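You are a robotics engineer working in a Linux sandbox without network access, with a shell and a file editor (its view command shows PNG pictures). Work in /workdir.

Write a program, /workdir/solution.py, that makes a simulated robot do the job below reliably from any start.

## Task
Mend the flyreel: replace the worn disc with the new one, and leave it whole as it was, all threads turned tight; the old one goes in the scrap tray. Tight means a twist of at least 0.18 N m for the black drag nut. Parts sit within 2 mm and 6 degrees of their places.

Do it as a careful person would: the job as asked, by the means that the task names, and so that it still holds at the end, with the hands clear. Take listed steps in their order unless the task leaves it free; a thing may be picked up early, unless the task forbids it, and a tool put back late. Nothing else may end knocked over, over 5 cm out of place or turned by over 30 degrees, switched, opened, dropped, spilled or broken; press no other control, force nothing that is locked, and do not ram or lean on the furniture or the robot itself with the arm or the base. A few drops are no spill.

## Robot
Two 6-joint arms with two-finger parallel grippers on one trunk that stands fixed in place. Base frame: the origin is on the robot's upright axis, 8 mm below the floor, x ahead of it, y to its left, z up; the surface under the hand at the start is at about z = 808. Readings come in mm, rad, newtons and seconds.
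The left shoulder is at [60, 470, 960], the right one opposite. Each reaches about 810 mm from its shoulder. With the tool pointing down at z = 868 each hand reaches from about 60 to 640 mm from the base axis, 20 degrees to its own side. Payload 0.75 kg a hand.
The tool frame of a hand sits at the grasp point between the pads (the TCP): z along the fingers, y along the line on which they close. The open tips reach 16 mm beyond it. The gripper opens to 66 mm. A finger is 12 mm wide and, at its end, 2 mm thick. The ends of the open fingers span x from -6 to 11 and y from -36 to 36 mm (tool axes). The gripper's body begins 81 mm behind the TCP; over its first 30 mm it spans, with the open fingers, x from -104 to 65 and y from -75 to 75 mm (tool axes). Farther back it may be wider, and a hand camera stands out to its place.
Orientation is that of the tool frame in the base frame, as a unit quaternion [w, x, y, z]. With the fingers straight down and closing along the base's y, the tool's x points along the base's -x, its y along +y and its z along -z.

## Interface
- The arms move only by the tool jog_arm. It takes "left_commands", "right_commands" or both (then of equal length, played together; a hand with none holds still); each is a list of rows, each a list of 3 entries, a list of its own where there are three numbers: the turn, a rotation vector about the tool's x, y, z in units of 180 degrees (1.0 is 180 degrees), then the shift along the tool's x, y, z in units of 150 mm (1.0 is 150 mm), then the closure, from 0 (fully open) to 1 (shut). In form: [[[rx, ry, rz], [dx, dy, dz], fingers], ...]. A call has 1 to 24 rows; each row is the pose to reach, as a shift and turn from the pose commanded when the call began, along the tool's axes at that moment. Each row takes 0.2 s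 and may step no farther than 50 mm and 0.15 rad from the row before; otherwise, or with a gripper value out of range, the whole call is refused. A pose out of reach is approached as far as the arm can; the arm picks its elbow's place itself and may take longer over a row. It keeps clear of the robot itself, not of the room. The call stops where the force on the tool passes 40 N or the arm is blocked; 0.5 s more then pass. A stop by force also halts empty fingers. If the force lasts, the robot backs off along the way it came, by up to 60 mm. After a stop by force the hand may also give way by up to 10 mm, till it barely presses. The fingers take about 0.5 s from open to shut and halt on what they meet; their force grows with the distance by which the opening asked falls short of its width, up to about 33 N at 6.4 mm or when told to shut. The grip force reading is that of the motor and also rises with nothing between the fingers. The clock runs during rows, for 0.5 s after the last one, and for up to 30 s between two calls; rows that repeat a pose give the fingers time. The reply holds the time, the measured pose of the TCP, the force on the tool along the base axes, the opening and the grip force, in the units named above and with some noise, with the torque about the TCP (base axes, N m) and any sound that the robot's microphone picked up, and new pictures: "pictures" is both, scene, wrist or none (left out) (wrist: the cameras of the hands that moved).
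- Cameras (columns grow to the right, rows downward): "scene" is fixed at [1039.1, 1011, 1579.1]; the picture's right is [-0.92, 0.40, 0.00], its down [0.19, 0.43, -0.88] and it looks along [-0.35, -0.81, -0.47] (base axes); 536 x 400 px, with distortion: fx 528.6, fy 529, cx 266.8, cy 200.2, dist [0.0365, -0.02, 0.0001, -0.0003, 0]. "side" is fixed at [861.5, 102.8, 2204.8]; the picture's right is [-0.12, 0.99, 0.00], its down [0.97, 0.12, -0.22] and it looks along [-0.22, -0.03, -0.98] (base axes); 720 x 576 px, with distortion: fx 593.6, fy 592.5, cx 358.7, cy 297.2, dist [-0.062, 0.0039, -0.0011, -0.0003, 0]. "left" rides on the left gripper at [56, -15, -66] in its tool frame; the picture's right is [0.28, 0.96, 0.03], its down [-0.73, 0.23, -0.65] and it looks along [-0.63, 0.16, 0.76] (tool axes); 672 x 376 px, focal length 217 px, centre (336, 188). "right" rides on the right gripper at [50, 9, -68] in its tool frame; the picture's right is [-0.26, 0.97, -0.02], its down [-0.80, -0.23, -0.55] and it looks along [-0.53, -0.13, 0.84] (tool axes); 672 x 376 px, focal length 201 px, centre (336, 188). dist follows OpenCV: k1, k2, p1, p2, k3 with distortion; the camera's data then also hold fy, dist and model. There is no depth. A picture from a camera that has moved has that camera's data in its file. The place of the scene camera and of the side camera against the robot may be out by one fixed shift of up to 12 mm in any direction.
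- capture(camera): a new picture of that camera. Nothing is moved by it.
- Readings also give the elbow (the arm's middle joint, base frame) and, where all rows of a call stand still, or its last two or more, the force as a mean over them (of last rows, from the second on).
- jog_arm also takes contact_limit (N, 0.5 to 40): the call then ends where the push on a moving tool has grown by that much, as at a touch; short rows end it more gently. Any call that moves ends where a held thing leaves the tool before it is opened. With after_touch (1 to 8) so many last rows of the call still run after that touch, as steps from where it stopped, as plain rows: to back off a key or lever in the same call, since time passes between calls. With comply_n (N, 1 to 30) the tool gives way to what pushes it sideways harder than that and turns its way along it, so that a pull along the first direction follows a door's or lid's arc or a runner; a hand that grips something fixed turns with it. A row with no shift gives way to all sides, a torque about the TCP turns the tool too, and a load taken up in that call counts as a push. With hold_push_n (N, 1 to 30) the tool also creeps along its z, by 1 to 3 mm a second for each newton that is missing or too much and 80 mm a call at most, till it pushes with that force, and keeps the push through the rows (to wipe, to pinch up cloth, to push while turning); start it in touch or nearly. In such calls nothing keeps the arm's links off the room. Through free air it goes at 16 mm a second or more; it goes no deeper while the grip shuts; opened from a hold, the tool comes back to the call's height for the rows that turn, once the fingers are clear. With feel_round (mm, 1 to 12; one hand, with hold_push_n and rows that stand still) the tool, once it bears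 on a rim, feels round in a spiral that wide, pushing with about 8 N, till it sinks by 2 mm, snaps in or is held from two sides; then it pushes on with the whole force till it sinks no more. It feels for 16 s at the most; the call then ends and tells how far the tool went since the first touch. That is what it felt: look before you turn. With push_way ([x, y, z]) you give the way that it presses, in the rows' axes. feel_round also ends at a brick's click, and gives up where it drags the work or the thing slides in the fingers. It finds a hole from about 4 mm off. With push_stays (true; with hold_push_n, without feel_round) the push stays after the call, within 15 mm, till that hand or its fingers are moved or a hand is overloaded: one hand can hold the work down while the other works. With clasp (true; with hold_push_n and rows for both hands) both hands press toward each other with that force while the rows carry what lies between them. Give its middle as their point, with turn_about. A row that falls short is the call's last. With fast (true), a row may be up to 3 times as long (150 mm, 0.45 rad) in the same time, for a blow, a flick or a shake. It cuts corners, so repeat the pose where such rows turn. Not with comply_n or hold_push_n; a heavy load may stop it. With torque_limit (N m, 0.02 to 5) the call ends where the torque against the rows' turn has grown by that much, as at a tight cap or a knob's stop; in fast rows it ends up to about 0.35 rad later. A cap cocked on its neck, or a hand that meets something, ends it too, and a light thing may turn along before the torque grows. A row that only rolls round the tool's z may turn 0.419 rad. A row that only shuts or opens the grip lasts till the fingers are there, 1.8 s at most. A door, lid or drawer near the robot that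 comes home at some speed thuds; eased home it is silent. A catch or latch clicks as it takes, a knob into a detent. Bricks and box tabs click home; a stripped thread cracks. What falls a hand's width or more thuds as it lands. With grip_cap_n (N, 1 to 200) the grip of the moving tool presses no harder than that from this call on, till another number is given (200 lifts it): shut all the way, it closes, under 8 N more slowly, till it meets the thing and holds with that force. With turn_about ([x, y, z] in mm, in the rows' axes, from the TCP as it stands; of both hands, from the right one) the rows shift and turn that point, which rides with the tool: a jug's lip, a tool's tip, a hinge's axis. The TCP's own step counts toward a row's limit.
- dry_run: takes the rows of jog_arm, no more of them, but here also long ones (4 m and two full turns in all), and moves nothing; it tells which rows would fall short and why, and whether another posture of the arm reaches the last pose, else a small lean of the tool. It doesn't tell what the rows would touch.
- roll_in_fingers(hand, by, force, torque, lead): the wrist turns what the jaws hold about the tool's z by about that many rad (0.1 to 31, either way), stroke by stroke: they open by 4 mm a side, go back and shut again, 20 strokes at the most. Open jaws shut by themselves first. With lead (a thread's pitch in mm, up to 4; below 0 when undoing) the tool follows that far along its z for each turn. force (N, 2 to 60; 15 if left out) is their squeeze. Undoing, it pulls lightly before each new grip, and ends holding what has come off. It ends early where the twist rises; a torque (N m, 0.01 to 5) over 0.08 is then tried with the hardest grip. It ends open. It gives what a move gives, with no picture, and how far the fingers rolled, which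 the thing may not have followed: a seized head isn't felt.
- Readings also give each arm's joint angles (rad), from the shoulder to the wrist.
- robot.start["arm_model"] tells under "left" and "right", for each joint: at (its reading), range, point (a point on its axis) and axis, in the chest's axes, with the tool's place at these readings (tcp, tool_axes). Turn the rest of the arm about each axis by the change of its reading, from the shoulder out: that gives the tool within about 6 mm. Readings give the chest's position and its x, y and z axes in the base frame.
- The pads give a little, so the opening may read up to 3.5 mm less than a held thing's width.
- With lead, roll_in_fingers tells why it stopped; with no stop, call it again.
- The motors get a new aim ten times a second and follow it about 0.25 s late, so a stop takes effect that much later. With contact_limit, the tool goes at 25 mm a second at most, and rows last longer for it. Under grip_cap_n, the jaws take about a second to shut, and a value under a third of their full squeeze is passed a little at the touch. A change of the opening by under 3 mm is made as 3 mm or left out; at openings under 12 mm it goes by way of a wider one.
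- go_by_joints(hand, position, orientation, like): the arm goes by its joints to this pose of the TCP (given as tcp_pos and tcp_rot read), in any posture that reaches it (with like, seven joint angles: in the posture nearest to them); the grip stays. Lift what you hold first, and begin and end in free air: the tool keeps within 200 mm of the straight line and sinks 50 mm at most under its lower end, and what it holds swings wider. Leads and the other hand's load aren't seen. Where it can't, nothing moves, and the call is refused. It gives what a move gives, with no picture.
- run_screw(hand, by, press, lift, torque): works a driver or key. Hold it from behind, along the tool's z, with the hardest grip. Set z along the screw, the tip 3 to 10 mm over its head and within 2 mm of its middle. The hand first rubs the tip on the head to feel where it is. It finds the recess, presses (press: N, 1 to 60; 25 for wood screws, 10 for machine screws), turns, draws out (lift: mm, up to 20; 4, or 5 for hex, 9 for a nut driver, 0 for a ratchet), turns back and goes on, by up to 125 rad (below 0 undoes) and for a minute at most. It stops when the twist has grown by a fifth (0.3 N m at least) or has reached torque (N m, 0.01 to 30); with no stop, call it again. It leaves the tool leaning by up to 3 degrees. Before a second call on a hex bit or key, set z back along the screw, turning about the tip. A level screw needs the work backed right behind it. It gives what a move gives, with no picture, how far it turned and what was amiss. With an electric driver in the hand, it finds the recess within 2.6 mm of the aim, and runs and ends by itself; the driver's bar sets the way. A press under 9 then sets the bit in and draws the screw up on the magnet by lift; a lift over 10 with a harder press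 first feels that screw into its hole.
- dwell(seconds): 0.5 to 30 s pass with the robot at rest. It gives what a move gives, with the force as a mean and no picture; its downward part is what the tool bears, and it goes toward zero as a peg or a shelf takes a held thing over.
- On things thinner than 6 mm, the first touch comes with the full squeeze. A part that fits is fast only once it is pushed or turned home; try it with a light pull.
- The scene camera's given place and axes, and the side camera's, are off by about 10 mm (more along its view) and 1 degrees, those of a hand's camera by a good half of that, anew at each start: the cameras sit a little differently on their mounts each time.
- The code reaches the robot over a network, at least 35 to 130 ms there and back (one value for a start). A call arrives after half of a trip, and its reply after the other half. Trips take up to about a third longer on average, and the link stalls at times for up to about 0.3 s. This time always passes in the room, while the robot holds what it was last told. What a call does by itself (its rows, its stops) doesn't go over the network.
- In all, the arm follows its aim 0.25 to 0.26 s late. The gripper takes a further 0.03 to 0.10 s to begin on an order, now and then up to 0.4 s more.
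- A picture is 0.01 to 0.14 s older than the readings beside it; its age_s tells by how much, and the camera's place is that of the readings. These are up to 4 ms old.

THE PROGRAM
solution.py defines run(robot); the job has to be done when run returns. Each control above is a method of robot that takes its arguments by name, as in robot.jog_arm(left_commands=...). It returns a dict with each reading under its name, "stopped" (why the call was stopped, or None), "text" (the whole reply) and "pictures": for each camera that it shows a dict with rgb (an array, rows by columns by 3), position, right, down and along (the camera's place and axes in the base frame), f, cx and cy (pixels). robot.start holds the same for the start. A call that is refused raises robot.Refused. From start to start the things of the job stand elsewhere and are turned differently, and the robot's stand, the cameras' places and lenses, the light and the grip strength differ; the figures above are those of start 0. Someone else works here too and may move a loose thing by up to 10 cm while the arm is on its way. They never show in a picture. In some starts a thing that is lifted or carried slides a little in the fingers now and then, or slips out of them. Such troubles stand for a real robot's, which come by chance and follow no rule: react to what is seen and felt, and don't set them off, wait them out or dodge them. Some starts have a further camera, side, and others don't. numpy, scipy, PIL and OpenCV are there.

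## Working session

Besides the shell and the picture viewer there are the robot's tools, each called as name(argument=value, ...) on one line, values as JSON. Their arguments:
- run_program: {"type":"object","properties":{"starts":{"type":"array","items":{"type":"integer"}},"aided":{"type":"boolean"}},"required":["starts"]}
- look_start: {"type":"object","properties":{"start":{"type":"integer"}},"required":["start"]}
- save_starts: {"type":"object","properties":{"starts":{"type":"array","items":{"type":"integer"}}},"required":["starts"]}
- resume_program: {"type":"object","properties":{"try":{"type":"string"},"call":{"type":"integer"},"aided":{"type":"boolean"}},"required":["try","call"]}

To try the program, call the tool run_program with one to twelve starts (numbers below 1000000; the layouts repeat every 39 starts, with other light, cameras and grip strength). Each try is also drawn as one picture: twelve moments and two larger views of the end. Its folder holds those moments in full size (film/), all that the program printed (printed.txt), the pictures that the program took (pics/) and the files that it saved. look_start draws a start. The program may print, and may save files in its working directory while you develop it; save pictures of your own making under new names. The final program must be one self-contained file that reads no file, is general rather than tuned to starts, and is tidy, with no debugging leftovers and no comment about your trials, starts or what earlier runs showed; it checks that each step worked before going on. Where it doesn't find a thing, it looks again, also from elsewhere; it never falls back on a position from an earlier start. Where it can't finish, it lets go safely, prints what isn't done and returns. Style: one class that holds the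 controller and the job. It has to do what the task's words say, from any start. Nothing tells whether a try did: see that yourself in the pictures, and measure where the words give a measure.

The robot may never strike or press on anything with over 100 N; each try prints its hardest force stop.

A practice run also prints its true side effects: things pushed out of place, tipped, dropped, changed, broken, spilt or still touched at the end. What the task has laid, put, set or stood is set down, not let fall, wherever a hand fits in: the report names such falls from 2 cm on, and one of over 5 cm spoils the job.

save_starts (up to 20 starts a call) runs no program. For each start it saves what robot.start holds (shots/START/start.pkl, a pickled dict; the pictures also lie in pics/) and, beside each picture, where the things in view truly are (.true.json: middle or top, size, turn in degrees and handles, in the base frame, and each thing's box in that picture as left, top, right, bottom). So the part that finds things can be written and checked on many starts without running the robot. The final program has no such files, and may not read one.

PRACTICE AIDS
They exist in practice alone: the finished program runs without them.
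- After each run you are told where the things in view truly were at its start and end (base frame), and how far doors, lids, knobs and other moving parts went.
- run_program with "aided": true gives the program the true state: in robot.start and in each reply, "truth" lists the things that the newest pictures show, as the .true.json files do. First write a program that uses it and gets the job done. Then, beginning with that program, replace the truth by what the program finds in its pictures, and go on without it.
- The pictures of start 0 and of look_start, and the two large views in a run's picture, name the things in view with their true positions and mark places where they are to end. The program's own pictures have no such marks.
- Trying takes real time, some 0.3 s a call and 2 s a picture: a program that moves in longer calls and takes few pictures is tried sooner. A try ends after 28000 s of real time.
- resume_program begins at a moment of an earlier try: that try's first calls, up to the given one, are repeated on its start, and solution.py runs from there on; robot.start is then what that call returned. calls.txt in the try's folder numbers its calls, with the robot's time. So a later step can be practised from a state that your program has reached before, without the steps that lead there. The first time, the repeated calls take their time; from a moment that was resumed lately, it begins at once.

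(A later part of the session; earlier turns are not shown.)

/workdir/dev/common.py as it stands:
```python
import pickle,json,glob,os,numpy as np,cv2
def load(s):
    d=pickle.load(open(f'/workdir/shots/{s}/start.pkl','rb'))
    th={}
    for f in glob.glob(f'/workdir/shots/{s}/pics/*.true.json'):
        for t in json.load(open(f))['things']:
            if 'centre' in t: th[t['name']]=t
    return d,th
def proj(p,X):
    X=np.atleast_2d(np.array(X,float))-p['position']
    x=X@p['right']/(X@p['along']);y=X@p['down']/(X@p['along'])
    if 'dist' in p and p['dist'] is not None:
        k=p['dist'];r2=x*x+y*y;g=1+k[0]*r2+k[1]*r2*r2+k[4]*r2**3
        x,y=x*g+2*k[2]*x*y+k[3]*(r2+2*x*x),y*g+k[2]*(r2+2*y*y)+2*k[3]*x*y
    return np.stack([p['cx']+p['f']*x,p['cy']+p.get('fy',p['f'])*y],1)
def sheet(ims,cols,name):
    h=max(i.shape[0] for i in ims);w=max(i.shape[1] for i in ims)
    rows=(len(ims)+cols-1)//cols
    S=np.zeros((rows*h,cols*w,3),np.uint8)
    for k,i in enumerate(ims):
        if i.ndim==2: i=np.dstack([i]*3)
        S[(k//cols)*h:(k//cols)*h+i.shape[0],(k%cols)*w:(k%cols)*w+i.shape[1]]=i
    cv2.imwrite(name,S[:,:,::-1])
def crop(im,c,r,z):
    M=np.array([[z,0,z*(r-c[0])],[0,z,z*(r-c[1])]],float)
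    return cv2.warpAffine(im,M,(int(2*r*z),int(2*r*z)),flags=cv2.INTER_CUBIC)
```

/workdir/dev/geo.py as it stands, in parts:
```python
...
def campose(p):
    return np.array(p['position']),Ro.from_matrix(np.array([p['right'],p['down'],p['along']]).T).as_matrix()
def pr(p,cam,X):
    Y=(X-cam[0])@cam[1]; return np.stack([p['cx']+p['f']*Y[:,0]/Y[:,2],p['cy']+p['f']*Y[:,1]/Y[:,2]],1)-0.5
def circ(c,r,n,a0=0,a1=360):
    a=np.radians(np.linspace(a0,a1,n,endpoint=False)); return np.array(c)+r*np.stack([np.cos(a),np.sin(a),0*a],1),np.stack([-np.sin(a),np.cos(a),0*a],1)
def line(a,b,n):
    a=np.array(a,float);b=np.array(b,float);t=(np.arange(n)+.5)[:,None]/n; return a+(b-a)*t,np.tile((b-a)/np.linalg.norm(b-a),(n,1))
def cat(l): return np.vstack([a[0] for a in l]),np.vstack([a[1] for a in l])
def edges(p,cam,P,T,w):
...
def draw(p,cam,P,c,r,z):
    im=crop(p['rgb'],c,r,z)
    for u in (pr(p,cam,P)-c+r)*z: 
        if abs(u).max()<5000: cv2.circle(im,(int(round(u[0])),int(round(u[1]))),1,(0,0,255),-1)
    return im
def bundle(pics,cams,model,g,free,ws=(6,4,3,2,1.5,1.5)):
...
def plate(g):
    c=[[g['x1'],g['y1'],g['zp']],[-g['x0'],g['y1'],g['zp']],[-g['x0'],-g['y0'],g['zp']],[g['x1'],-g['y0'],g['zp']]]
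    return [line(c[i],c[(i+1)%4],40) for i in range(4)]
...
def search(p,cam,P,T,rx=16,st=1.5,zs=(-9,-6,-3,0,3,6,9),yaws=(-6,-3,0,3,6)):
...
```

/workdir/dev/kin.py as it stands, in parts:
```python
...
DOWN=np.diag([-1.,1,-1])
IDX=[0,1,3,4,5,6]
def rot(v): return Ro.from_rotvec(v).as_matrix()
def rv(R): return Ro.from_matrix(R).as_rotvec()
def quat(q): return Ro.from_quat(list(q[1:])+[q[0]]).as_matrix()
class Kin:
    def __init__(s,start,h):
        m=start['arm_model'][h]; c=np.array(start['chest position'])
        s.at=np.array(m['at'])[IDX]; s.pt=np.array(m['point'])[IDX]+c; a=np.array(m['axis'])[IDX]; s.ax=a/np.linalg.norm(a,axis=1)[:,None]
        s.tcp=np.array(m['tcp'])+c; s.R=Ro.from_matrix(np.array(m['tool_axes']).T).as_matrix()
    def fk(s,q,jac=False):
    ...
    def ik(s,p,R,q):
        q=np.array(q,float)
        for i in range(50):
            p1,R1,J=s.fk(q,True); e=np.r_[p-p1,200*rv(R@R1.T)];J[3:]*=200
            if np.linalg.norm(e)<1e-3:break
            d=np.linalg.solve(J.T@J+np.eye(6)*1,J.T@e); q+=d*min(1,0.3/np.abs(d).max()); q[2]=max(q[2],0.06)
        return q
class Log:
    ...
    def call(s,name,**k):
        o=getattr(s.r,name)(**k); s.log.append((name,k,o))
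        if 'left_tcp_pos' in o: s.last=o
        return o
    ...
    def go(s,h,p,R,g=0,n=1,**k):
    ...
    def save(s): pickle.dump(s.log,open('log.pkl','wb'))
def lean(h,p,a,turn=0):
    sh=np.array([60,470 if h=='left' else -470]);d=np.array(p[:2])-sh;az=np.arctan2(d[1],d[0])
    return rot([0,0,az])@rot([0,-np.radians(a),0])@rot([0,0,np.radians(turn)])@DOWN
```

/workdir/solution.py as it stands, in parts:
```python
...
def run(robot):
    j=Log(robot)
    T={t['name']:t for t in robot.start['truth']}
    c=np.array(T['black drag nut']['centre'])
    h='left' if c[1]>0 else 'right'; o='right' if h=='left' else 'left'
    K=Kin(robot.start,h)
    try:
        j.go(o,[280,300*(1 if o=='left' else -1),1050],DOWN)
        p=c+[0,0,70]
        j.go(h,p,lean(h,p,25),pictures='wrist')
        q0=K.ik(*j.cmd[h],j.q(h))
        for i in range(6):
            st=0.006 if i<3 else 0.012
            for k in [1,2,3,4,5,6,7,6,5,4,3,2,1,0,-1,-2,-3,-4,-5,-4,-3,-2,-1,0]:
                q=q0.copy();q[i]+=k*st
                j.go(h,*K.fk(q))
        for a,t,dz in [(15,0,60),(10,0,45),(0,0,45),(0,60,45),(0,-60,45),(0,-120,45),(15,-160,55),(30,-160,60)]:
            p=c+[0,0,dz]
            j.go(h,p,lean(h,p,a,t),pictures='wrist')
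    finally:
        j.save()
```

View /workdir/v/a.png

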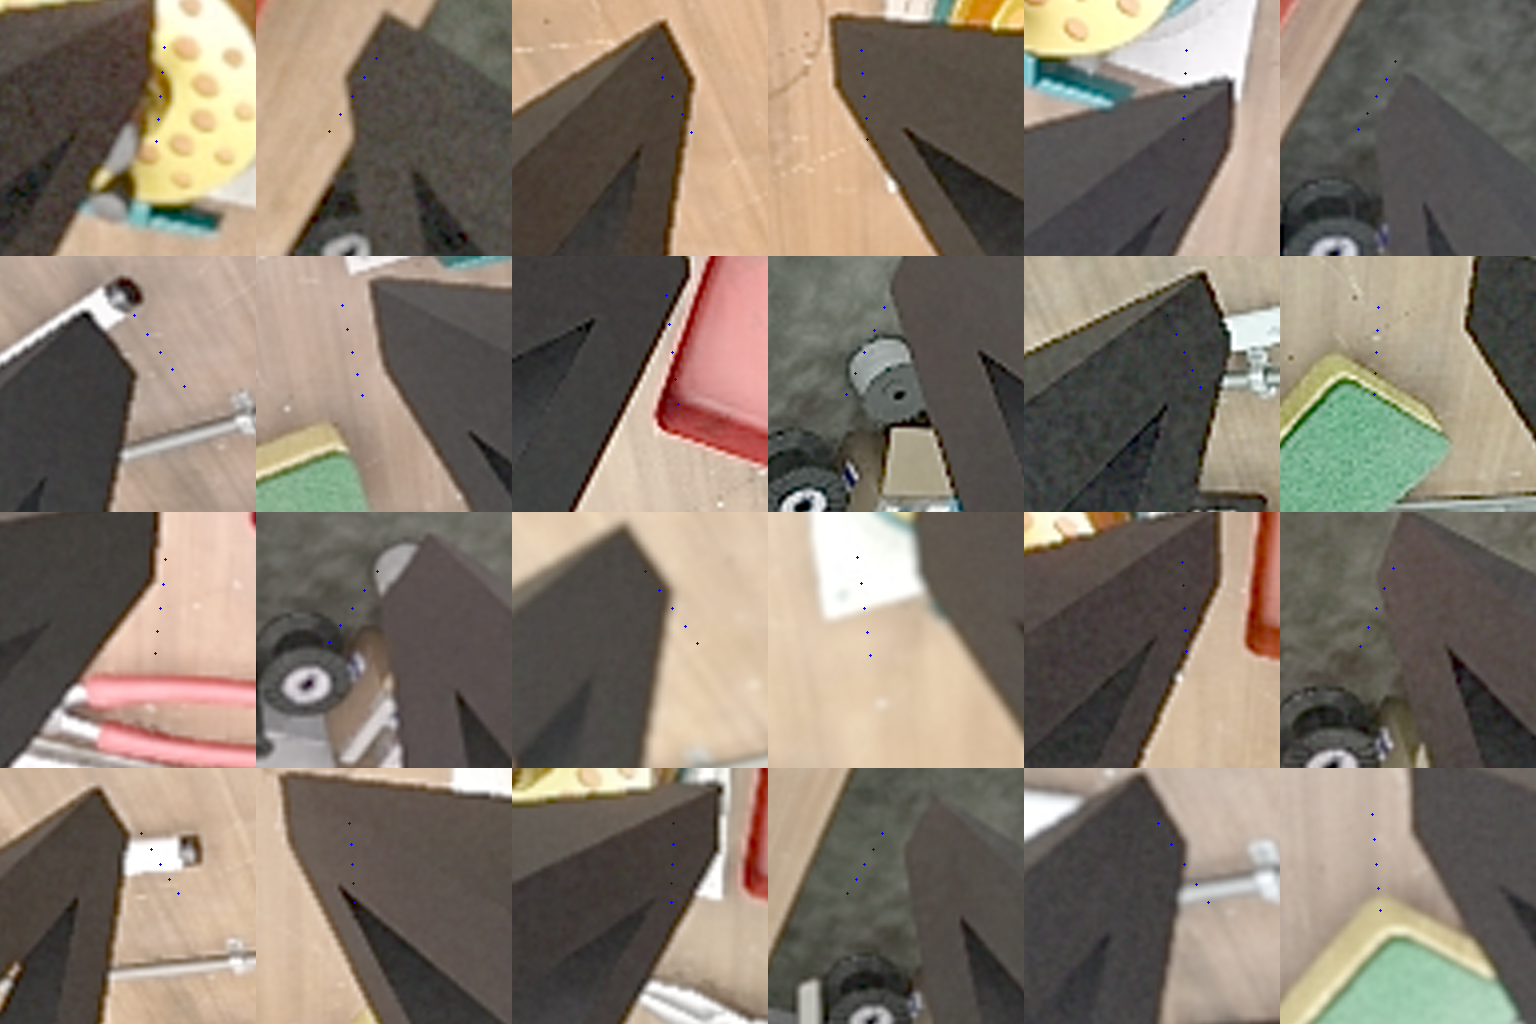

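```bash
cd /workdir; cat > dev/a.py <<'E'
from geo import *
pics=[];rd=[]
for s in range(39):
    d,th=load(s)
    for c in ['left','right']:
        p=d['pictures'][c];R=np.array(d['arm_model'][c]['tool_axes']).T;cp=campose(p);cam=(R.T@(cp[0]-d[c+'_tcp_pos']),R.T@cp[1])
        p['rgb']=(255*(np.minimum(p['rgb'].max(2),110)[...,None].repeat(3,2)/110)).astype(np.uint8)
        pics.append(p);rd.append(cam)
def model(g,i=0):
    l=[]
    for s in (-1,1):
        A=np.array([g['xa'],s*g['y'],g['z']]);B=np.array([g['xb'],s*g['y'],g['z']])
        C=np.array([g['xc'],s*(g['y']+2),g['z']])
        l+=[line(A,B,12),line(B,B+[g['bx'],s*g['by'],-30],24),line(C,C+[g['cx'],s*g['cy'],-25],24)]
    return cat(l)
g=dict(xa=8,xb=-1,xc=8,y=33,z=16,bx=-5,by=0,cx=4,cy=7)
cams=[search(p,c,*model(g),rx=8,st=1,zs=range(-8,9,2),yaws=[0])[1] for p,c in zip(pics,rd)]
free=['xa','xb','xc','z','bx','cx','cy','by']
def solve1(p,c,r,e,P,w):
    def f(x):
        return np.r_[(((pr(p,(r[0]+x[:3],rot(x[3:]/57.3)@r[1]),P)-e[0])*e[1]).sum(1))[e[2]],x[:3]/3*w/5,x[3:]/0.4*w/5]
    o=least_squares(f,np.r_[c[0]-r[0],rv(c[1]@r[1].T)*57.3],loss='soft_l1',f_scale=w/5,max_nfev=8);return o
for w in (8,6,4,3,3,2,2,2,1.5,1.5,1.5):
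    H=0;b=0;X=[]
    P,T=model(g);dP=[]
    for k in free: g2=dict(g);g2[k]+=.01;dP.append(model(g2)[0])
    for i,(p,c,r) in enumerate(zip(pics,cams,rd)):
        e=edges(p,c,P,T,w);o=solve1(p,c,r,e,P,w);x=o.x;cams[i]=c=(r[0]+x[:3],rot(x[3:]/57.3)@r[1]);X.append(np.r_[x,np.median(abs(o.fun)),e[2].mean()])
        Jg=np.array([np.r_[(((pr(p,c,Q)-pr(p,c,P))*e[1]).sum(1))[e[2]]/.01,np.zeros(6)] for Q in dP]).T
        Jc=np.array([np.r_[(((pr(p,(c[0]+d[:3],rot(d[3:]/57.3)@c[1]),P)-pr(p,c,P))*e[1]).sum(1))[e[2]],d[:3]/3*w/5,d[3:]/.4*w/5]/.01 for d in np.eye(6)*.01]).T
        W=1/(1+(o.fun/(w/5))**2);W[-6:]=1
        S=Jg.T@(W[:,None]*Jc)@np.linalg.inv(Jc.T@(W[:,None]*Jc))
        H=H+Jg.T@(W[:,None]*Jg)-S@Jc.T@(W[:,None]*Jg);b=b+Jg.T@(W*o.fun)-S@Jc.T@(W*o.fun)
    d=-np.linalg.solve(H+np.eye(len(free))*.1,b)
    for k,v in zip(free,d): g[k]+=v
X=np.array(X)
print({k:round(float(v),2) for k,v in g.items()});print(X.mean(0),X.std(0));print(X[:4]);print(np.sort(np.linalg.norm(X[:,:3],axis=1)))
sheet([draw(pics[i],cams[i],model(g)[0],np.array([336,180]),140,1.5) for i in range(6)],3,'/workdir/v/a.png')
E
time python3 dev/a.py
```

```text
{'xa': 4.46, 'xb': -0.67, 'xc': 8.74, 'y': 33.0, 'z': 17.06, 'bx': -10.87, 'by': 2.97, 'cx': 5.28, 'cy': 10.62}
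[-0.    0.05 -0.02  0.01  0.    0.27  0.11  0.9 ] [4.79 3.19 5.6  0.43 0.39 0.63 0.1  0.11]
[[-2.05  4.53 -1.02  1.14  0.29  1.32  0.24  0.95]
 [ 3.02  0.01 -8.09 -0.46 -0.08  0.21  0.01  1.  ]
 [ 0.   -0.   -0.    0.    0.   -0.    0.25  0.47]
 [ 0.93 -1.75  5.23 -0.03  0.75  0.18  0.04  1.  ]]
[ 0.    1.    1.18  1.61  2.    2.28  2.58  2.63  3.09  3.19  3.55  3.93  3.97  4.47  4.65  4.76  4.86  4.88  4.94  4.95  5.08  5.15  5.18  5.18  5.25  5.31  5.47  5.59  5.65  5.95  5.97  6.04  6.14
  6.2   6.4   6.65  6.84  6.9   6.92  6.95  6.95  6.97  7.29  7.51  7.59  7.73  7.75  7.84  8.05  8.13  8.36  8.54  8.59  8.63  9.15  9.17  9.23  9.38  9.41  9.44  9.57  9.77  9.95 10.21 10.25 10.25
 10.57 10.57 10.66 11.   11.08 11.2  12.24 12.6  15.54 16.34 16.51 16.57]
real	0m7.236s
user	0m8.554s
sys	0m0.795s
```

View /workdir/v/a.png

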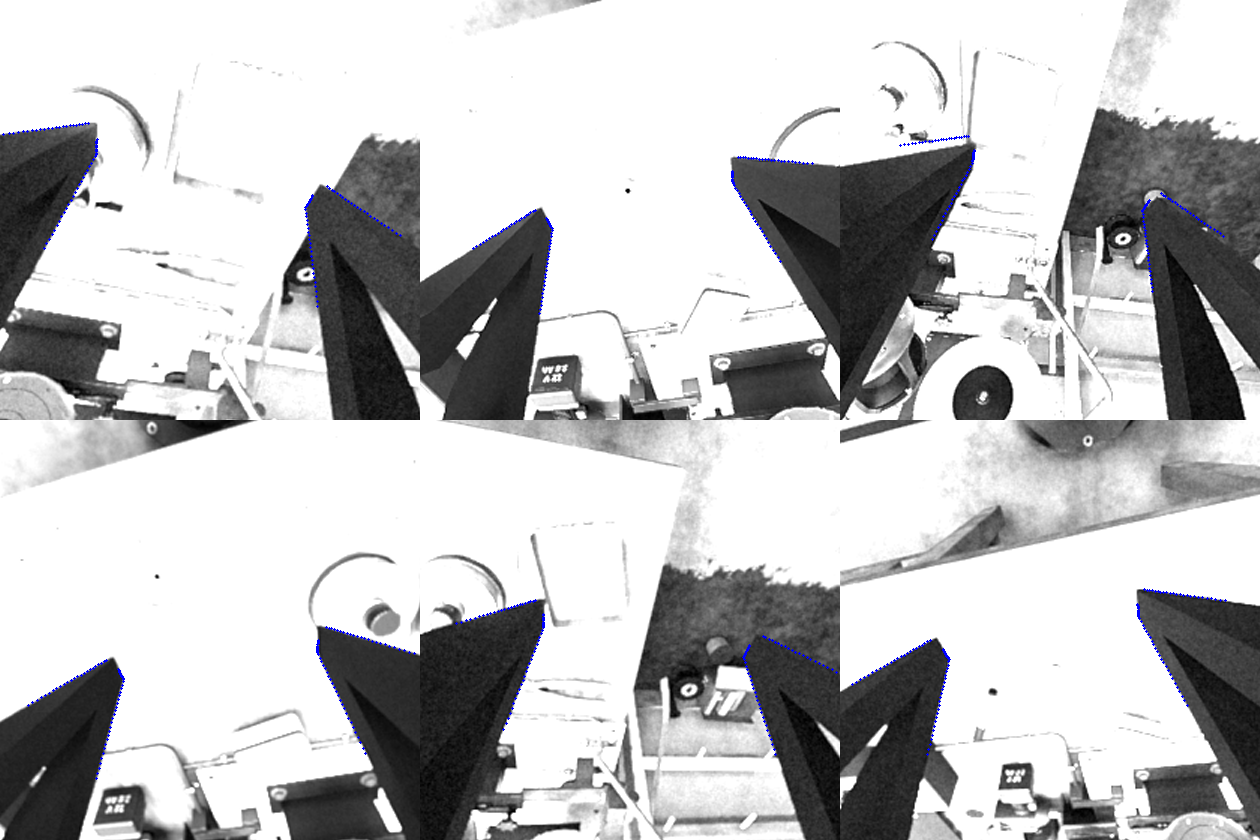

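```bash
cd /workdir; cat > solution.py <<'E'
import sys; sys.path.insert(0,'/workdir/dev')
from kin import *
def run(robot):
    j=Log(robot);rng=np.random.default_rng(1)
    T={t['name']:t for t in robot.start['truth']}
    c=np.array(T['black drag nut']['centre'])
    park={'left':[250,330,1050],'right':[250,-330,1050]}
    try:
        for h in park: j.go(h,park[h],DOWN)
        for h in park:
            K=Kin(robot.start,h);sh=K.pt[1];P=[]
            while len(P)<22:
                near=len(P)<11
                p=c+np.r_[rng.uniform(-1,1,2)*(50 if near else 170),rng.uniform(45,90 if near else 150)]
                if p[0]>c[0]+30: continue
                t=rng.uniform(-150,150)
                R=lean(h,p,rng.uniform(-5,30),t);R=rot(rng.normal(size=3)*0.08)@R
                if np.linalg.norm(p-200*R[:,2]-sh)>585: continue
                v=R.T@(c-[0,0,25]-p)-[50,0,-65]
                if not(-0.45<v[0]/v[2]<-0.15 and abs(v[1]/v[2])<0.7): continue
                P.append((t,p,R))
            P.sort(key=lambda a:a[0])
            j.go(h,[300,100 if h=='left' else -100,1000],lean(h,c,10,-60))
            for t,p,R in P: j.go(h,p,R,pictures='wrist')
            j.go(h,[300,100 if h=='left' else -100,1000],lean(h,c,10,60))
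            j.go(h,park[h],DOWN)
    finally:
        j.save()
E
```

```text
(no output)
```

run_program(starts=[0,4,14], aided=true)

```text
start 0: the program ran to its end; ended at 89 s after 52 calls; force stops 0; side effects: none; picture: runs/005_start0/film.png
truly, at the start (base frame, mm): new disc middle [408.0, -153.0, 817.0], turned -52.0 degrees; gold fly spool middle [427.0, 38.0, 846.0], turned -2.0 degrees; black drag nut middle [427.0, 38.0, 872.0], turned -47.0 degrees; scrap tray top [395.0, 160.0, 812.0], turned -93.0 degrees; scrap tray middle [395.0, 160.0, 820.0], turned -93.0 degrees; fly reel frame middle [434.0, 38.0, 843.0], turned 178.0 degrees; pliers middle [576.0, 136.0, 816.0], turned -95.0 degrees; sponge middle [611.0, -90.0, 825.0]; reel clicker button middle [693.0, -19.0, 1028.0], slid to -0.0 (shut 0.0, open 12.0); marker pen middle [552.0, -389.0, 818.0], turned -88.0 degrees; driver battery middle [679.0, -337.0, 839.0], turned -97.0 degrees
truly, at the end (base frame, mm): new disc middle [408.0, -153.0, 817.0], turned -52.0 degrees; gold fly spool middle [427.0, 38.0, 846.0], turned -2.0 degrees; black drag nut middle [427.0, 38.0, 872.0], turned -47.0 degrees; scrap tray top [395.0, 160.0, 812.0], turned -93.0 degrees; scrap tray middle [395.0, 160.0, 820.0], turned -93.0 degrees; marker pen middle [552.0, -389.0, 818.0], turned -88.0 degrees; fly reel frame middle [434.0, 38.0, 843.0], turned 178.0 degrees; power switch middle [590.0, -508.0, 899.0], turned to -0.0 degrees (shut 0.0, open 48.0); pliers middle [576.0, 136.0, 816.0], turned -95.0 degrees; take-up switch middle [587.0, -568.0, 899.0], turned to -0.0 degrees (shut 0.0, open 48.0)
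truly, parts that move: reel clicker button slides from 0 (shut) to 12 (open) mm: -0 at the start, -0 to -0 on the way, -0 at the end; power switch turns from 0 (shut) to 48 (open) degrees: -0 at the start, -0 to -0 on the way, -0 at the end; take-up switch turns from 0 (shut) to 48 (open) degrees: -0 at the start, -0 to -0 on the way, -0 at the end; star reel clamp turns from 0 (shut) to 90 (open) degrees: 0 at the start, 0 to 0 on the way, 0 at the end; reel spool turns from 0 (shut) to 360 (open) degrees: 0 at the start, 0 to 0 on the way, 0 at the end; wing reel clamp turns from 0 (shut) to 90 (open) degrees: 0 at the start, 0 to 0 on the way, 0 at the end; drive motor slides from 0 (shut) to 30 (open) mm: 0 at the start, 0 to 0 on the way, 0 at the end

start 4: the program ran to its end; ended at 89 s after 52 calls; force stops 0; side effects: none; picture: runs/005_start4/film.png
truly, at the start (base frame, mm): new disc middle [442.0, -160.0, 813.0], turned 136.0 degrees; gold fly spool middle [389.0, -11.0, 843.0], turned 1.0 degrees; black drag nut middle [389.0, -11.0, 871.0], turned -96.0 degrees; scrap tray top [352.0, 136.0, 808.0], turned -100.0 degrees; scrap tray middle [352.0, 136.0, 816.0], turned -100.0 degrees; fly reel frame middle [396.0, -11.0, 840.0], turned -179.0 degrees; pliers middle [542.0, 103.0, 813.0], turned -101.0 degrees; sponge middle [568.0, -152.0, 821.0]; reel clicker button middle [658.0, -56.0, 1024.0], slid to -0.0 (shut 0.0, open 12.0); marker pen middle [490.0, -408.0, 814.0], turned -66.0 degrees; wing reel clamp middle [748.0, -140.0, 904.0], turned to 0.0 degrees (shut 0.0, open 90.0); reel spool middle [755.0, -55.0, 981.0], turned to 0.0 degrees (shut 0.0, open 360.0); big game fishing reel middle [772.0, -55.0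, 981.0], turned -89.0 degrees; star reel clamp middle [746.0, 35.0, 912.0], turned to 0.0 degrees (shut 0.0, open 90.0)
truly, at the end (base frame, mm): new disc middle [442.0, -160.0, 813.0], turned 136.0 degrees; gold fly spool middle [389.0, -11.0, 843.0], turned 1.0 degrees; black drag nut middle [389.0, -11.0, 871.0], turned -96.0 degrees; scrap tray top [352.0, 136.0, 808.0], turned -100.0 degrees; scrap tray middle [352.0, 136.0, 816.0], turned -100.0 degrees; marker pen middle [490.0, -408.0, 814.0], turned -66.0 degrees; fly reel frame middle [396.0, -11.0, 840.0], turned -179.0 degrees; power switch middle [578.0, -549.0, 895.0], turned to -0.0 degrees (shut 0.0, open 48.0); sponge middle [568.0, -152.0, 821.0]; pliers middle [542.0, 103.0, 813.0], turned -101.0 degrees
truly, parts that move: reel clicker button slides from 0 (shut) to 12 (open) mm: -0 at the start, -0 to -0 on the way, -0 at the end; wing reel clamp turns from 0 (shut) to 90 (open) degrees: 0 at the start, 0 to 0 on the way, 0 at the end; reel spool turns from 0 (shut) to 360 (open) degrees: 0 at the start, 0 to 0 on the way, 0 at the end; star reel clamp turns from 0 (shut) to 90 (open) degrees: 0 at the start, 0 to 0 on the way, 0 at the end; power switch turns from 0 (shut) to 48 (open) degrees: -0 at the start, -0 to -0 on the way, -0 at the end; drive motor slides from 0 (shut) to 30 (open) mm: 0 at the start, 0 to 0 on the way, 0 at the end

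start 14: the program ran to its end; ended at 89 s after 52 calls; force stops 0; side effects: none; picture: runs/005_start14/film.png
truly, at the start (base frame, mm): new disc middle [379.0, -188.0, 817.0], turned 168.0 degrees; gold fly spool middle [427.0, -11.0, 847.0], turned 10.0 degrees; black drag nut middle [427.0, -11.0, 871.0], turned -11.0 degrees; scrap tray top [396.0, 120.0, 813.0], turned -73.0 degrees; scrap tray middle [396.0, 120.0, 821.0], turned -73.0 degrees; fly reel frame middle [434.0, -10.0, 843.0], turned -170.0 degrees; pliers middle [562.0, 134.0, 817.0], turned -96.0 degrees; sponge middle [636.0, -103.0, 826.0]; marker pen middle [556.0, -362.0, 819.0], turned -126.0 degrees; reel clicker button middle [704.0, -28.0, 1029.0], slid to -0.0 (shut 0.0, open 12.0)
truly, at the end (base frame, mm): new disc middle [379.0, -188.0, 817.0], turned 168.0 degrees; gold fly spool middle [427.0, -11.0, 847.0], turned 10.0 degrees; black drag nut middle [427.0, -11.0, 871.0], turned -11.0 degrees; scrap tray top [396.0, 120.0, 813.0], turned -73.0 degrees; scrap tray middle [396.0, 120.0, 821.0], turned -73.0 degrees; marker pen middle [556.0, -362.0, 819.0], turned -126.0 degrees; pliers middle [562.0, 134.0, 817.0], turned -96.0 degrees; fly reel frame middle [434.0, -10.0, 843.0], turned -170.0 degrees
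truly, parts that move: reel clicker button slides from 0 (shut) to 12 (open) mm: -0 at the start, -0 to -0 on the way, -0 at the end; star reel clamp turns from 0 (shut) to 90 (open) degrees: 0 at the start, 0 to 0 on the way, 0 at the end; reel spool turns from 0 (shut) to 360 (open) degrees: 0 at the start, 0 to 0 on the way, 0 at the end; wing reel clamp turns from 0 (shut) to 90 (open) degrees: 0 at the start, 0 to 0 on the way, 0 at the end; drive motor slides from 0 (shut) to 30 (open) mm: 0 at the start, 0 to 0 on the way, 0 at the end
```

```bash
cd /workdir; cat > dev/vis.py <<'E'
import numpy as np, cv2
from types import SimpleNamespace as Bag
from scipy.spatial.transform import Rotation
def rot(v): return cv2.Rodrigues(np.asarray(v, float))[0]
def rotvec(R): return Rotation.from_matrix(R).as_rotvec()
def frame(p=(0, 0, 0), R=np.eye(3)):
    T = np.eye(4); T[:3, :3] = R; T[:3, 3] = p
    return T
inv=np.linalg.inv
def apply(T, P): return np.asarray(P, float) @ T[:3, :3].T + T[:3, 3]
def step(x): return frame(x[:3], rot(x[3:]))
def twist(T): return np.r_[T[:3, 3], rotvec(T[:3, :3])]
def circle(c, r, n):
    a = (np.arange(n) + .5) * 2 * np.pi / n
    return np.c_[c[0] + r * np.cos(a), c[1] + r * np.sin(a), 0 * a + c[2], -np.sin(a), np.cos(a), 0 * a]
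def segment(a, b, n):
    a, b = np.array(a, float), np.array(b, float)
    return np.c_[a + (b - a) * (np.arange(n)[:, None] + .5) / n, np.tile((b - a) / np.linalg.norm(b - a), (n, 1))]
def make_view(pic):
    lab = cv2.cvtColor(pic['rgb'].astype(np.float32) / 255, cv2.COLOR_RGB2Lab)
    soft = cv2.GaussianBlur(lab, (0, 0), 0.8)
    gx, gy = cv2.Sobel(soft, cv2.CV_32F, 1, 0) / 8, cv2.Sobel(soft, cv2.CV_32F, 0, 1) / 8
    a, b = (gx * gx - gy * gy).sum(2), 2 * (gx * gy).sum(2)
    m = np.hypot(a, b) + 9
    R=Rotation.from_matrix(np.array([pic['right'], pic['down'], pic['along']]).T).as_matrix()
    return Bag(rgb=pic['rgb'], lab=cv2.GaussianBlur(lab, (0, 0), 0.6), grain=np.dstack([-a / m, -b / m]), f=pic['f'], c=np.array([pic['cx'], pic['cy']]) - 0.5, given=frame(pic['position'], R))
def pixels(v, Y): return v.c + v.f * Y[..., :2] / np.maximum(Y[..., 2:], 1)
def sample(img, u):
    u = u.astype(np.float32)
    return cv2.remap(img, u[..., 0], u[..., 1], cv2.INTER_LINEAR)
def hidden(eye, P, solids):
    out = np.zeros(len(P), bool)
    d = P - eye
    dz = np.where(np.abs(d[:, 2]) < 1e-6, 1e-6, d[:, 2])
    for x, y, r, z0, z1 in solids:
        t = np.sort(np.clip(np.array([(z0 + .05 - eye[2]) / dz, (z1 - .05 - eye[2]) / dz]), 0, 1), 0)
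        o = eye[:2] - [x, y]
        k = np.clip(-(d[:, :2] @ o) / ((d[:, :2] ** 2).sum(1) + 1e-9), t[0], t[1])
        out |= (t[1] > t[0]) & (np.linalg.norm(o + k[:, None] * d[:, :2], axis=1) < r - .02)
    return out
def visible(v,C,m,margin=4):
    E=m.edges[~hidden(inv(C)[:3,3],m.edges[:,:3],m.solids)]
    u=pixels(v,apply(C,E[:,:3]))
    return E[(u>margin).all(1)&(u<np.array(v.rgb.shape[1::-1])-1-margin).all(1)]
def outline(v,C,E):
    Y=apply(C,E[:,:3]);u=pixels(v,Y);t=pixels(v,Y+.1*E[:,3:]@C[:3,:3].T)-u
    t/=np.linalg.norm(t,axis=1)[:,None]+1e-9
    return Y,u,t
def search(v,C,m,shifts,turns=(0,),blur=1.5):
    M=cv2.GaussianBlur(v.grain,(0,0),blur);out=[]
    for a in turns:
        Q=frame(R=rot([0,0,a]));E=visible(v,C@Q,m,-30)
        E=E[::max(1,len(E)//150)]
        Y,u,t=outline(v,C@Q,E)
        S=sample(M,pixels(v,(Y[None]+(shifts@C[:3,:3].T)[:,None]).astype(np.float32)))
        s=(S[...,0]@(t[:,0]**2-t[:,1]**2)+S[...,1]@(2*t[:,0]*t[:,1]))/len(E);k=s.argmax()
        out.append((s[k],C@frame(shifts[k])@Q))
    return max(out,key=lambda o:o[0])
def grid(r,st,zs=(0,)):
    a=np.arange(-r,r+.01,st);return np.stack(np.meshgrid(a,a,zs),-1).reshape(-1,3)
def refine(v,C,m,sigma,reaches=(5,4,3,2,1.5,1.5),C0=None):
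    C0=C if C0 is None else C0;prior=np.diag(1/np.square(sigma))
    for w in reaches:
        E=visible(v,C,m);Y,u,t=outline(v,C,E);n=np.c_[t[:,1],-t[:,0]]
        o=np.arange(-w-1,w+1.01,.25);S=sample(v.lab,u[:,None]+n[:,None]*o[:,None])
        G=np.linalg.norm(S[:,8:]-S[:,:-8],axis=2);o=o[4:-4]
        peak=np.zeros(G.shape,bool);peak[:,1:-1]=(G[:,1:-1]>=G[:,2:])&(G[:,1:-1]>G[:,:-2])
        k=(G*peak*np.exp(-.5*(o/w)**2)).argmax(1);i=np.arange(len(k))
        e=o[k];g=sample(v.grain,(u+n*e[:,None])[None])[0]
        ok=peak[i,k]&(G[i,k]>6)&(g[:,0]*(t[:,0]**2-t[:,1]**2)+g[:,1]*2*t[:,0]*t[:,1]>.7*np.linalg.norm(g,axis=1))
        d=v.f/Y[:,2:]*np.c_[n,-(n*Y[:,:2]).sum(1)/Y[:,2]]@C[:3,:3]
        J=np.c_[d,np.cross(E[:,:3],d)];x=np.zeros(6);back=twist(inv(C)@C0)
        for s in (w,w/2,w/3,w/4):
            r=e-J@x;W=ok/(1+(r/s)**2)**2/max(s,.5)**2
            H=J.T@(W[:,None]*J);x=np.linalg.solve(H+prior,J.T@(W*e)+prior@back)
        C=C@step(x)
    good=ok&(np.abs(e-J@x)<.7)
    return Bag(C=C,info=H,share=good.mean(),count=good.sum())
def drawv(v,C,m,r=120,z=2,c=None):
    from common import crop
    u=pixels(v,apply(C,visible(v,C,m)[:,:3]))
    if c is None:c=u.mean(0)
    im=crop(v.rgb,c,r,z)
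    for a in (u-c+r)*z: cv2.circle(im,(int(round(a[0])),int(round(a[1]))),1,(0,0,255),-1)
    return im
E
cat > dev/a.py <<'E'
from common import *
from vis import *
from kin import Kin,quat,IDX
import time
np.set_printoptions(suppress=True,linewidth=200,precision=2)
def spool(s):
    l=[circle([0,0,0],45.3,90)]
    for k in range(12):
        a=np.radians(30*k)
        if k%6: l.append(circle([37.6*np.cos(a),37.6*np.sin(a),0],3.52,9))
        a+=np.radians(15); l.append(circle([25.67*np.cos(a),25.67*np.sin(a),0],4.47,9))
    E=np.vstack(l);E[:,:3]*=s
    return Bag(edges=E,solids=s*np.array([[0,0,15.5,0,10],[0,0,13.3,0,29],[37.6,0,6,0,18]]))
out={}
for s,sc in [(0,1),(4,1.035),(14,0.98)]:
    L=pickle.load(open(f'/workdir/runs/005_start{s}/log.pkl','rb'));d,th=load(s)
    t=th['gold fly spool'];W=frame(t['centre'][:2]+[th['fly reel frame']['foot_top_z'][0]+36.7*sc],rot([0,0,np.radians(t['yaw'])]))
    m=spool(sc)
    for h in ['left','right']:
        rec=[];t0=time.time()
        for n,(name,k,o) in enumerate(L[1:]):
            if h not in (o.get('pictures') or {}): continue
            v=make_view(o['pictures'][h]);C=inv(v.given)@W
            _,C=search(v,C,m,grid(36,2,range(-15,16,5)),np.radians([-5,0,5]))
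            f=refine(v,C,m,[20,20,20,.1,.1,.1],(4,3,3,2,2,1.5,1.5))
            rec.append(Bag(f=f,v=v,o=o))
        print(s,h,np.array([r.f.share for r in rec]),time.time()-t0)
        out[s,h]=(L[0][2],W,rec)
pickle.dump(out,open('/workdir/dev/t.pkl','wb'))
E
time python3 dev/a.py
cat > dev/b.py <<'E'
from common import *
from vis import *
from kin import Kin,quat,IDX
from scipy.optimize import least_squares
np.set_printoptions(suppress=True,linewidth=200,precision=2)
out=pickle.load(open('/workdir/dev/t.pkl','rb'))
for (s,h),(st,W,rec) in out.items():
    K=Kin(st,h);rec=[r for r in rec if r.f.share>.6]
    X0=inv(frame(K.tcp,K.R))@make_view(st['pictures'][h]).given
    Xs=[inv(frame(r.o[h+'_tcp_pos'],quat(r.o[h+'_tcp_rot'])))@r.v.given for r in rec]
    d=np.array([twist(inv(X0)@X) for X in Xs]);X0=X0@step(d.mean(0))
    for r in rec:
        T=r.v.given@inv(X0);r.q=K.ik(T[:3,3],T[:3,:3],np.array(r.o[h+'_joint angles'])[IDX]);r.T=T
        cov=inv(r.f.info)+np.diag(np.square([.1,.1,.1,.001,.001,.001]));r.L=np.linalg.cholesky(inv(cov)).T
        p,R,J=K.fk(r.q,True);r.g=-(J[2]+np.cross(J[3:].T,-R[:,2]*110)[:,2])/500
    print(s,h,len(rec),'given cam std',d.std(0)*[1,1,1,57,57,57])
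    for name,sig in [('joint',[.05]*6+[1e-5]*6+[1e-5]*3),('joint+sag',[.05]*6+[.03]*6+[1e-5]*3),('all',[.05]*6+[.03]*6+[.05]*3)]:
        sg=np.r_[sig,[6,6,6,.007,.007,.007],[.4,.4,.4,.006,.003]]
        def res(x):
            x=x*sg;o=[]
            for r in rec:
                T=frame(*K.fk(r.q+x[:6]+x[6:12]*r.g))@frame(R=rot(x[12:15]))@X0@step(x[15:21])
                C=r.f.C.copy();C[:3,3]*=1+x[25]
                o.append(twist(inv(T@C)@W@step(np.r_[x[21:24],0,0,x[24]])))
            return np.array(o)
        r_=least_squares(lambda x:np.r_[np.concatenate([r.L@e for r,e in zip(rec,res(x))]),x],np.zeros(len(sg)),max_nfev=8);x=r_.x*sg
        print('  ',name,res(r_.x).std(0)*[1,1,1,57,57,57],'dq',x[:6]*57.3,'sag',x[7:11]*57.3,x[12:15]*57.3,'cam',x[15:21]*[1,1,1,57,57,57],x[25]*100)
E
python3 dev/b.py
```

```text
0 left [0.81 0.87 0.87 0.91 0.96 0.92 0.9  0.51 0.8  0.94 0.82 0.9  0.93 0.92 0.9  0.92 0.86 0.86 0.94 0.97 0.93 0.63] 6.6476991176605225
0 right [0.85 0.94 0.92 0.95 0.87 0.95 0.93 0.88 0.73 0.7  0.79 0.84 0.78 0.78 0.59 0.73 0.84 0.9  0.9  0.78 0.69 0.9 ] 6.64272141456604
4 left [0.84 0.78 0.83 0.94 0.9  0.87 0.6  0.89 0.78 0.55 0.93 0.83 0.85 0.94 0.81 0.91 0.87 0.87 0.79 0.85 0.91 0.91] 6.389933824539185
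4 right [0.87 0.91 0.79 0.76 0.92 0.68 0.91 0.86 0.81 0.72 0.81 0.87 0.81 0.9  0.68 0.66 0.84 0.85 0.87 0.85 0.86 0.7 ] 6.242511987686157
14 left [0.84 0.82 0.83 0.75 0.8  0.85 0.84 0.9  0.91 0.77 0.89 0.45 0.93 0.73 0.92 0.91 0.88 0.82 0.95 0.88 0.88 0.84] 6.671890497207642
14 right [0.51 0.69 0.82 0.75 0.81 0.71 0.81 0.58 0.74 0.92 0.79 0.82 0.84 0.67 0.73 0.86 0.7  0.85 0.9  0.8  0.75 0.75] 6.456225872039795
0 left 21 given cam std [0.21 0.18 0.11 0.07 0.07 0.06]
   joint [0.31 0.32 0.23 0.23 0.36 0.08] dq [ 0.09 -0.01  0.16  0.58 -1.4  -4.85] sag [ 0. -0.  0. -0.] [0. 0. 0.] cam [ 1.25  4.43  0.08  0.25 -0.3  -0.15] -0.14059626681907614
   joint+sag [0.3  0.33 0.25 0.25 0.36 0.08] dq [ 0.09 -0.01  0.1   0.58 -1.34 -4.85] sag [ 0.03  0.19 -0.78 -1.96] [ 0.  0. -0.] cam [ 1.19  5.22 -0.71  0.27 -0.3  -0.15] -0.22906794426750685
   all [0.3  0.33 0.25 0.25 0.36 0.08] dq [ 0.09 -0.01  0.1   0.58 -1.34 -2.45] sag [ 0.03  0.2  -0.79 -1.97] [0.39 0.21 2.45] cam [ 0.77  4.77 -0.74 -0.03 -0.03  0.03] -0.22944573892192444
0 right 21 given cam std [0.08 0.12 0.19 0.07 0.07 0.06]
   joint [0.25 0.31 0.47 0.51 0.33 0.17] dq [-0.55  0.14 -0.15  1.16  0.42 -0.61] sag [ 0. -0. -0. -0.] [-0. -0. -0.] cam [ -0.69   3.46 -10.7    0.     0.56   0.36] 0.13128208576136505
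   joint+sag [0.25 0.3  0.49 0.5  0.33 0.17] dq [-0.55 -0.39  0.34  1.15  0.37 -0.62] sag [ 0.33 -0.42  0.7   0.3 ] [-0.  0. -0.] cam [ -0.74   3.4  -10.4    0.04   0.57   0.36] 0.10389366915974485
   all [0.25 0.3  0.49 0.5  0.33 0.17] dq [-0.55 -0.39  0.35  1.15  0.37 -0.31] sag [ 0.33 -0.43  0.7   0.31] [-0.66 -0.11 -0.31] cam [  0.14   3.33 -10.45  -0.03   0.02   0.  ] 0.10478206237854938
4 left 20 given cam std [0.15 0.13 0.13 0.12 0.06 0.05]
   joint [0.56 0.59 0.36 0.54 0.37 0.15] dq [ 0.13  0.37 -1.05 -0.55  1.33 -3.52] sag [-0.  0.  0. -0.] [ 0. -0.  0.] cam [-2.76 -0.88 -4.4   0.59 -0.33 -0.21] -0.45817181554666353
   joint+sag [0.56 0.55 0.37 0.49 0.38 0.15] dq [ 0.13  0.19 -2.03 -0.55  1.27 -3.52] sag [-0.07  1.61  4.8   2.31] [ 0.  0. -0.] cam [-2.57 -3.38 -1.72  0.56 -0.35 -0.22] -0.3612788289842619
   all [0.56 0.55 0.37 0.5  0.38 0.15] dq [ 0.13  0.19 -2.03 -0.55  1.27 -1.77] sag [-0.07  1.61  4.79  2.3 ] [0.51 0.41 1.78] cam [-3.   -4.15 -1.66  0.04 -0.05  0.02] -0.3618568197937052
4 right 22 given cam std [0.15 0.19 0.2  0.06 0.08 0.06]
   joint [0.47 0.58 0.43 0.44 0.46 0.22] dq [-0.8  -0.16  0.1   2.32 -0.67  2.06] sag [ 0.  0.  0. -0.] [0. 0. 0.] cam [ 0.79  3.27 -7.28  0.14 -0.23 -0.16] 0.5926673989898437
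   joint+sag [0.46 0.56 0.49 0.48 0.51 0.22] dq [-0.8  -1.22 -0.27  2.3  -0.71  2.05] sag [ 0.6   1.47  1.7  -1.37] [0. 0. 0.] cam [ 1.34  2.4  -6.38  0.09 -0.36 -0.26] 0.42317736582136967
   all [0.46 0.56 0.49 0.48 0.51 0.22] dq [-0.8  -1.23 -0.27  2.3  -0.72  1.03] sag [ 0.61  1.47  1.7  -1.37] [0.41 0.18 1.03] cam [ 0.8   2.26 -6.41 -0.01 -0.02  0.01] 0.4222523853506927
14 left 21 given cam std [0.13 0.16 0.17 0.09 0.07 0.06]
   joint [0.18 0.24 0.34 0.39 0.28 0.05] dq [-0.58 -0.27  0.3   0.57  0.5  -2.63] sag [-0.  0.  0.  0.] [ 0. -0.  0.] cam [ 1.52  1.18 -8.03 -0.   -0.45 -0.25] -0.42791050377490625
   joint+sag [0.18 0.25 0.34 0.39 0.28 0.05] dq [-0.58  0.25 -0.2   0.58  0.55 -2.64] sag [-0.37  0.53 -0.09 -0.32] [ 0. -0.  0.] cam [ 1.62  1.15 -8.14 -0.01 -0.47 -0.26] -0.32973578186175384
   all [0.18 0.25 0.34 0.39 0.28 0.05] dq [-0.58  0.26 -0.2   0.58  0.55 -1.33] sag [-0.38  0.53 -0.09 -0.31] [ 0.51 -0.17  1.33] cam [ 0.96  1.16 -8.17 -0.01 -0.02  0.01] -0.32972993444369175
14 right 20 given cam std [0.15 0.15 0.13 0.09 0.07 0.06]
   joint [0.2  0.38 0.51 0.69 0.61 0.18] dq [-0.3   0.31 -0.57  1.13  0.41 -2.56] sag [ 0. -0. -0. -0.] [ 0. -0. -0.] cam [ 5.24 10.92 -5.61 -0.47 -0.23 -0.34] -0.3906456855681543
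   joint+sag [0.19 0.38 0.48 0.69 0.62 0.18] dq [-0.3   0.19  0.03  1.13  0.41 -2.55] sag [ 0.1  -0.89 -0.64  0.15] [ 0. -0. -0.] cam [ 5.24 11.35 -5.96 -0.44 -0.22 -0.32] -0.42515455073337
   all [0.19 0.38 0.48 0.69 0.62 0.18] dq [-0.3   0.2   0.03  1.13  0.41 -1.29] sag [ 0.1  -0.88 -0.65  0.13] [ 0.48 -0.25 -1.29] cam [ 4.81 11.93 -5.96 -0.08  0.04 -0.03] -0.42707849651062635
real	0m41.007s
user	1m11.091s
sys	0m5.673s
```

```bash
cd /workdir; cat > dev/c.py <<'E'
from geo import *
import vis
from vis import frame,inv,step,twist,make_view
out=pickle.load(open('/workdir/dev/t.pkl','rb'))
off={(0,'left'):[1.25,4.43,0.08,0.25,-0.3,-0.15],(0,'right'):[-0.69,3.46,-10.7,0,.56,.36],(4,'left'):[-2.76,-.88,-4.4,.59,-.33,-.21],(4,'right'):[.79,3.27,-7.28,.14,-.23,-.16],(14,'left'):[1.52,1.18,-8.03,0,-.45,-.25],(14,'right'):[5.24,10.92,-5.61,-.47,-.23,-.34]}
pics=[];cams=[]
for (s,h),(st,W,rec) in out.items():
    K=Kin(st,h);X0=inv(frame(K.tcp,K.R))@make_view(st['pictures'][h]).given
    Xs=[inv(frame(r.o[h+'_tcp_pos'],quat(r.o[h+'_tcp_rot'])))@r.v.given for r in rec]
    d=np.array([twist(inv(X0)@X) for X in Xs]);X=X0@step(d.mean(0))@step(np.array(off[s,h])/[1,1,1,57.3,57.3,57.3])
    p=dict(st['pictures'][h]);im=np.median([r.v.rgb for r in rec],0).max(2);p['rgb']=im[...,None].repeat(3,2).astype(np.uint8)
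    pics.append(p);cams.append((X[:3,3],X[:3,:3]))
def model(g,i=0):
    l=[]
    for s in (-1,1):
        A=np.array([g['xc'],s*g['y'],g['z']]);B=np.array([g['xb'],s*g['y'],g['z']])
        C=np.array([g['xc'],s*g['yc'],g['z']])
        l+=[line(A,B,12),line(B,B+[g['bx'],s*g['by'],-30],24),line(C,C+[g['cx'],s*g['cy'],-25],24)]
    return cat(l)
g={'xb': -0.1, 'xc': 9.3, 'y': 33.0,'yc':35, 'z': 16., 'bx': -10.87, 'by': 2.97, 'cx': 5.28, 'cy': 10.62};free=list(g)
for w in (8,5,3,3):
    E=[edges(p,c,*model(g),w) for p,c in zip(pics,cams)]
    r=least_squares(lambda x:np.concatenate([(((pr(p,c,model(dict(zip(free,x)))[0])-e[0])*e[1]).sum(1))[e[2]] for p,c,e in zip(pics,cams,E)]),list(g.values()),loss='soft_l1');g=dict(zip(free,r.x))
print({k:round(float(v),2) for k,v in g.items()},r.fun.std())
g2,c2=bundle(pics,cams,model,g,['xc','yc','bx','by','cx','cy'],ws=(3,2,1.5))
for a,b in zip(cams,c2): print(twist(frame(*b)@inv(frame(*a)))*[1,1,1,57,57,57])
sheet([draw(pics[i],cams[i],model(g)[0],np.array([336,180]),140,1.5) for i in range(6)],3,'/workdir/v/a.png')
for s,sc,h in [(0,1,'right'),(4,1.035,'right'),(14,.98,'left')]:
    st,W,rec=out[s,h];rec=[r for r in rec if r.f.share>.85][:8]
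    g=dict(zt=0,R=45.3,yaw=0,ro=37.6,ho=3.52,ai=15,ri=25.67,hi=4.47,x0=63.5,x1=67,y0=63.3,y1=63.3,zp=-36.7,zn=29,rn=13)
    bundle([r.o['pictures'][h] for r in rec],[(inv(r.f.C)[:3,3]/sc,inv(r.f.C)[:3,:3]) for r in rec],lambda g,i:cat(spool(g)+plate(g)+[circ([0,0,g['zn']],g['rn'],40)]),g,['ro','ho','ri','hi','x0','x1','y0','y1','zp','zn','rn','yaw'],ws=(4,2,1.5))
E
python3 dev/c.py
```

```text
{'xb': -1.28, 'xc': 7.06, 'y': 33.12, 'yc': 39.04, 'z': 14.53, 'bx': -10.78, 'by': 2.93, 'cx': 5.18, 'cy': 10.6} 0.6989530392989303
med 0.014031940854278497 {'xc': 8.19, 'yc': 35.66, 'bx': -9.58, 'by': 2.43, 'cx': 5.71, 'cy': 9.6}
[ 0.16  0.   -1.05  0.17 -0.25  0.44]
[-0.15 -0.18 -1.01 -0.15 -0.2   0.1 ]
[ 0.66  0.15  1.43  0.62 -0.43  0.76]
[ 0.2  -0.55  0.63 -0.51 -0.7   0.18]
[ 0.39  0.06 -1.3   0.46 -0.27 -0.2 ]
[-0.3  -0.32  1.01 -0.39 -0.31  0.21]
med 0.012772635846309792 {'ro': 37.61, 'ho': 3.6, 'ri': 25.69, 'hi': 4.53, 'x0': 63.85, 'x1': 67.02, 'y0': 63.45, 'y1': 63.25, 'zp': -36.95, 'zn': 29.31, 'rn': 13.07, 'yaw': -0.02}
med 0.020726285842580242 {'ro': 37.71, 'ho': 3.71, 'ri': 25.76, 'hi': 4.65, 'x0': 61.89, 'x1': 65.22, 'y0': 61.66, 'y1': 61.61, 'zp': -37.06, 'zn': 30.49, 'rn': 13.15, 'yaw': -0.01}
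med 0.0744906488921266 {'ro': 37.59, 'ho': 3.62, 'ri': 25.68, 'hi': 4.59, 'x0': 60.62, 'x1': 69.73, 'y0': 66.96, 'y1': 62.92, 'zp': -37.01, 'zn': 28.65, 'rn': 13.12, 'yaw': 3.59}
```

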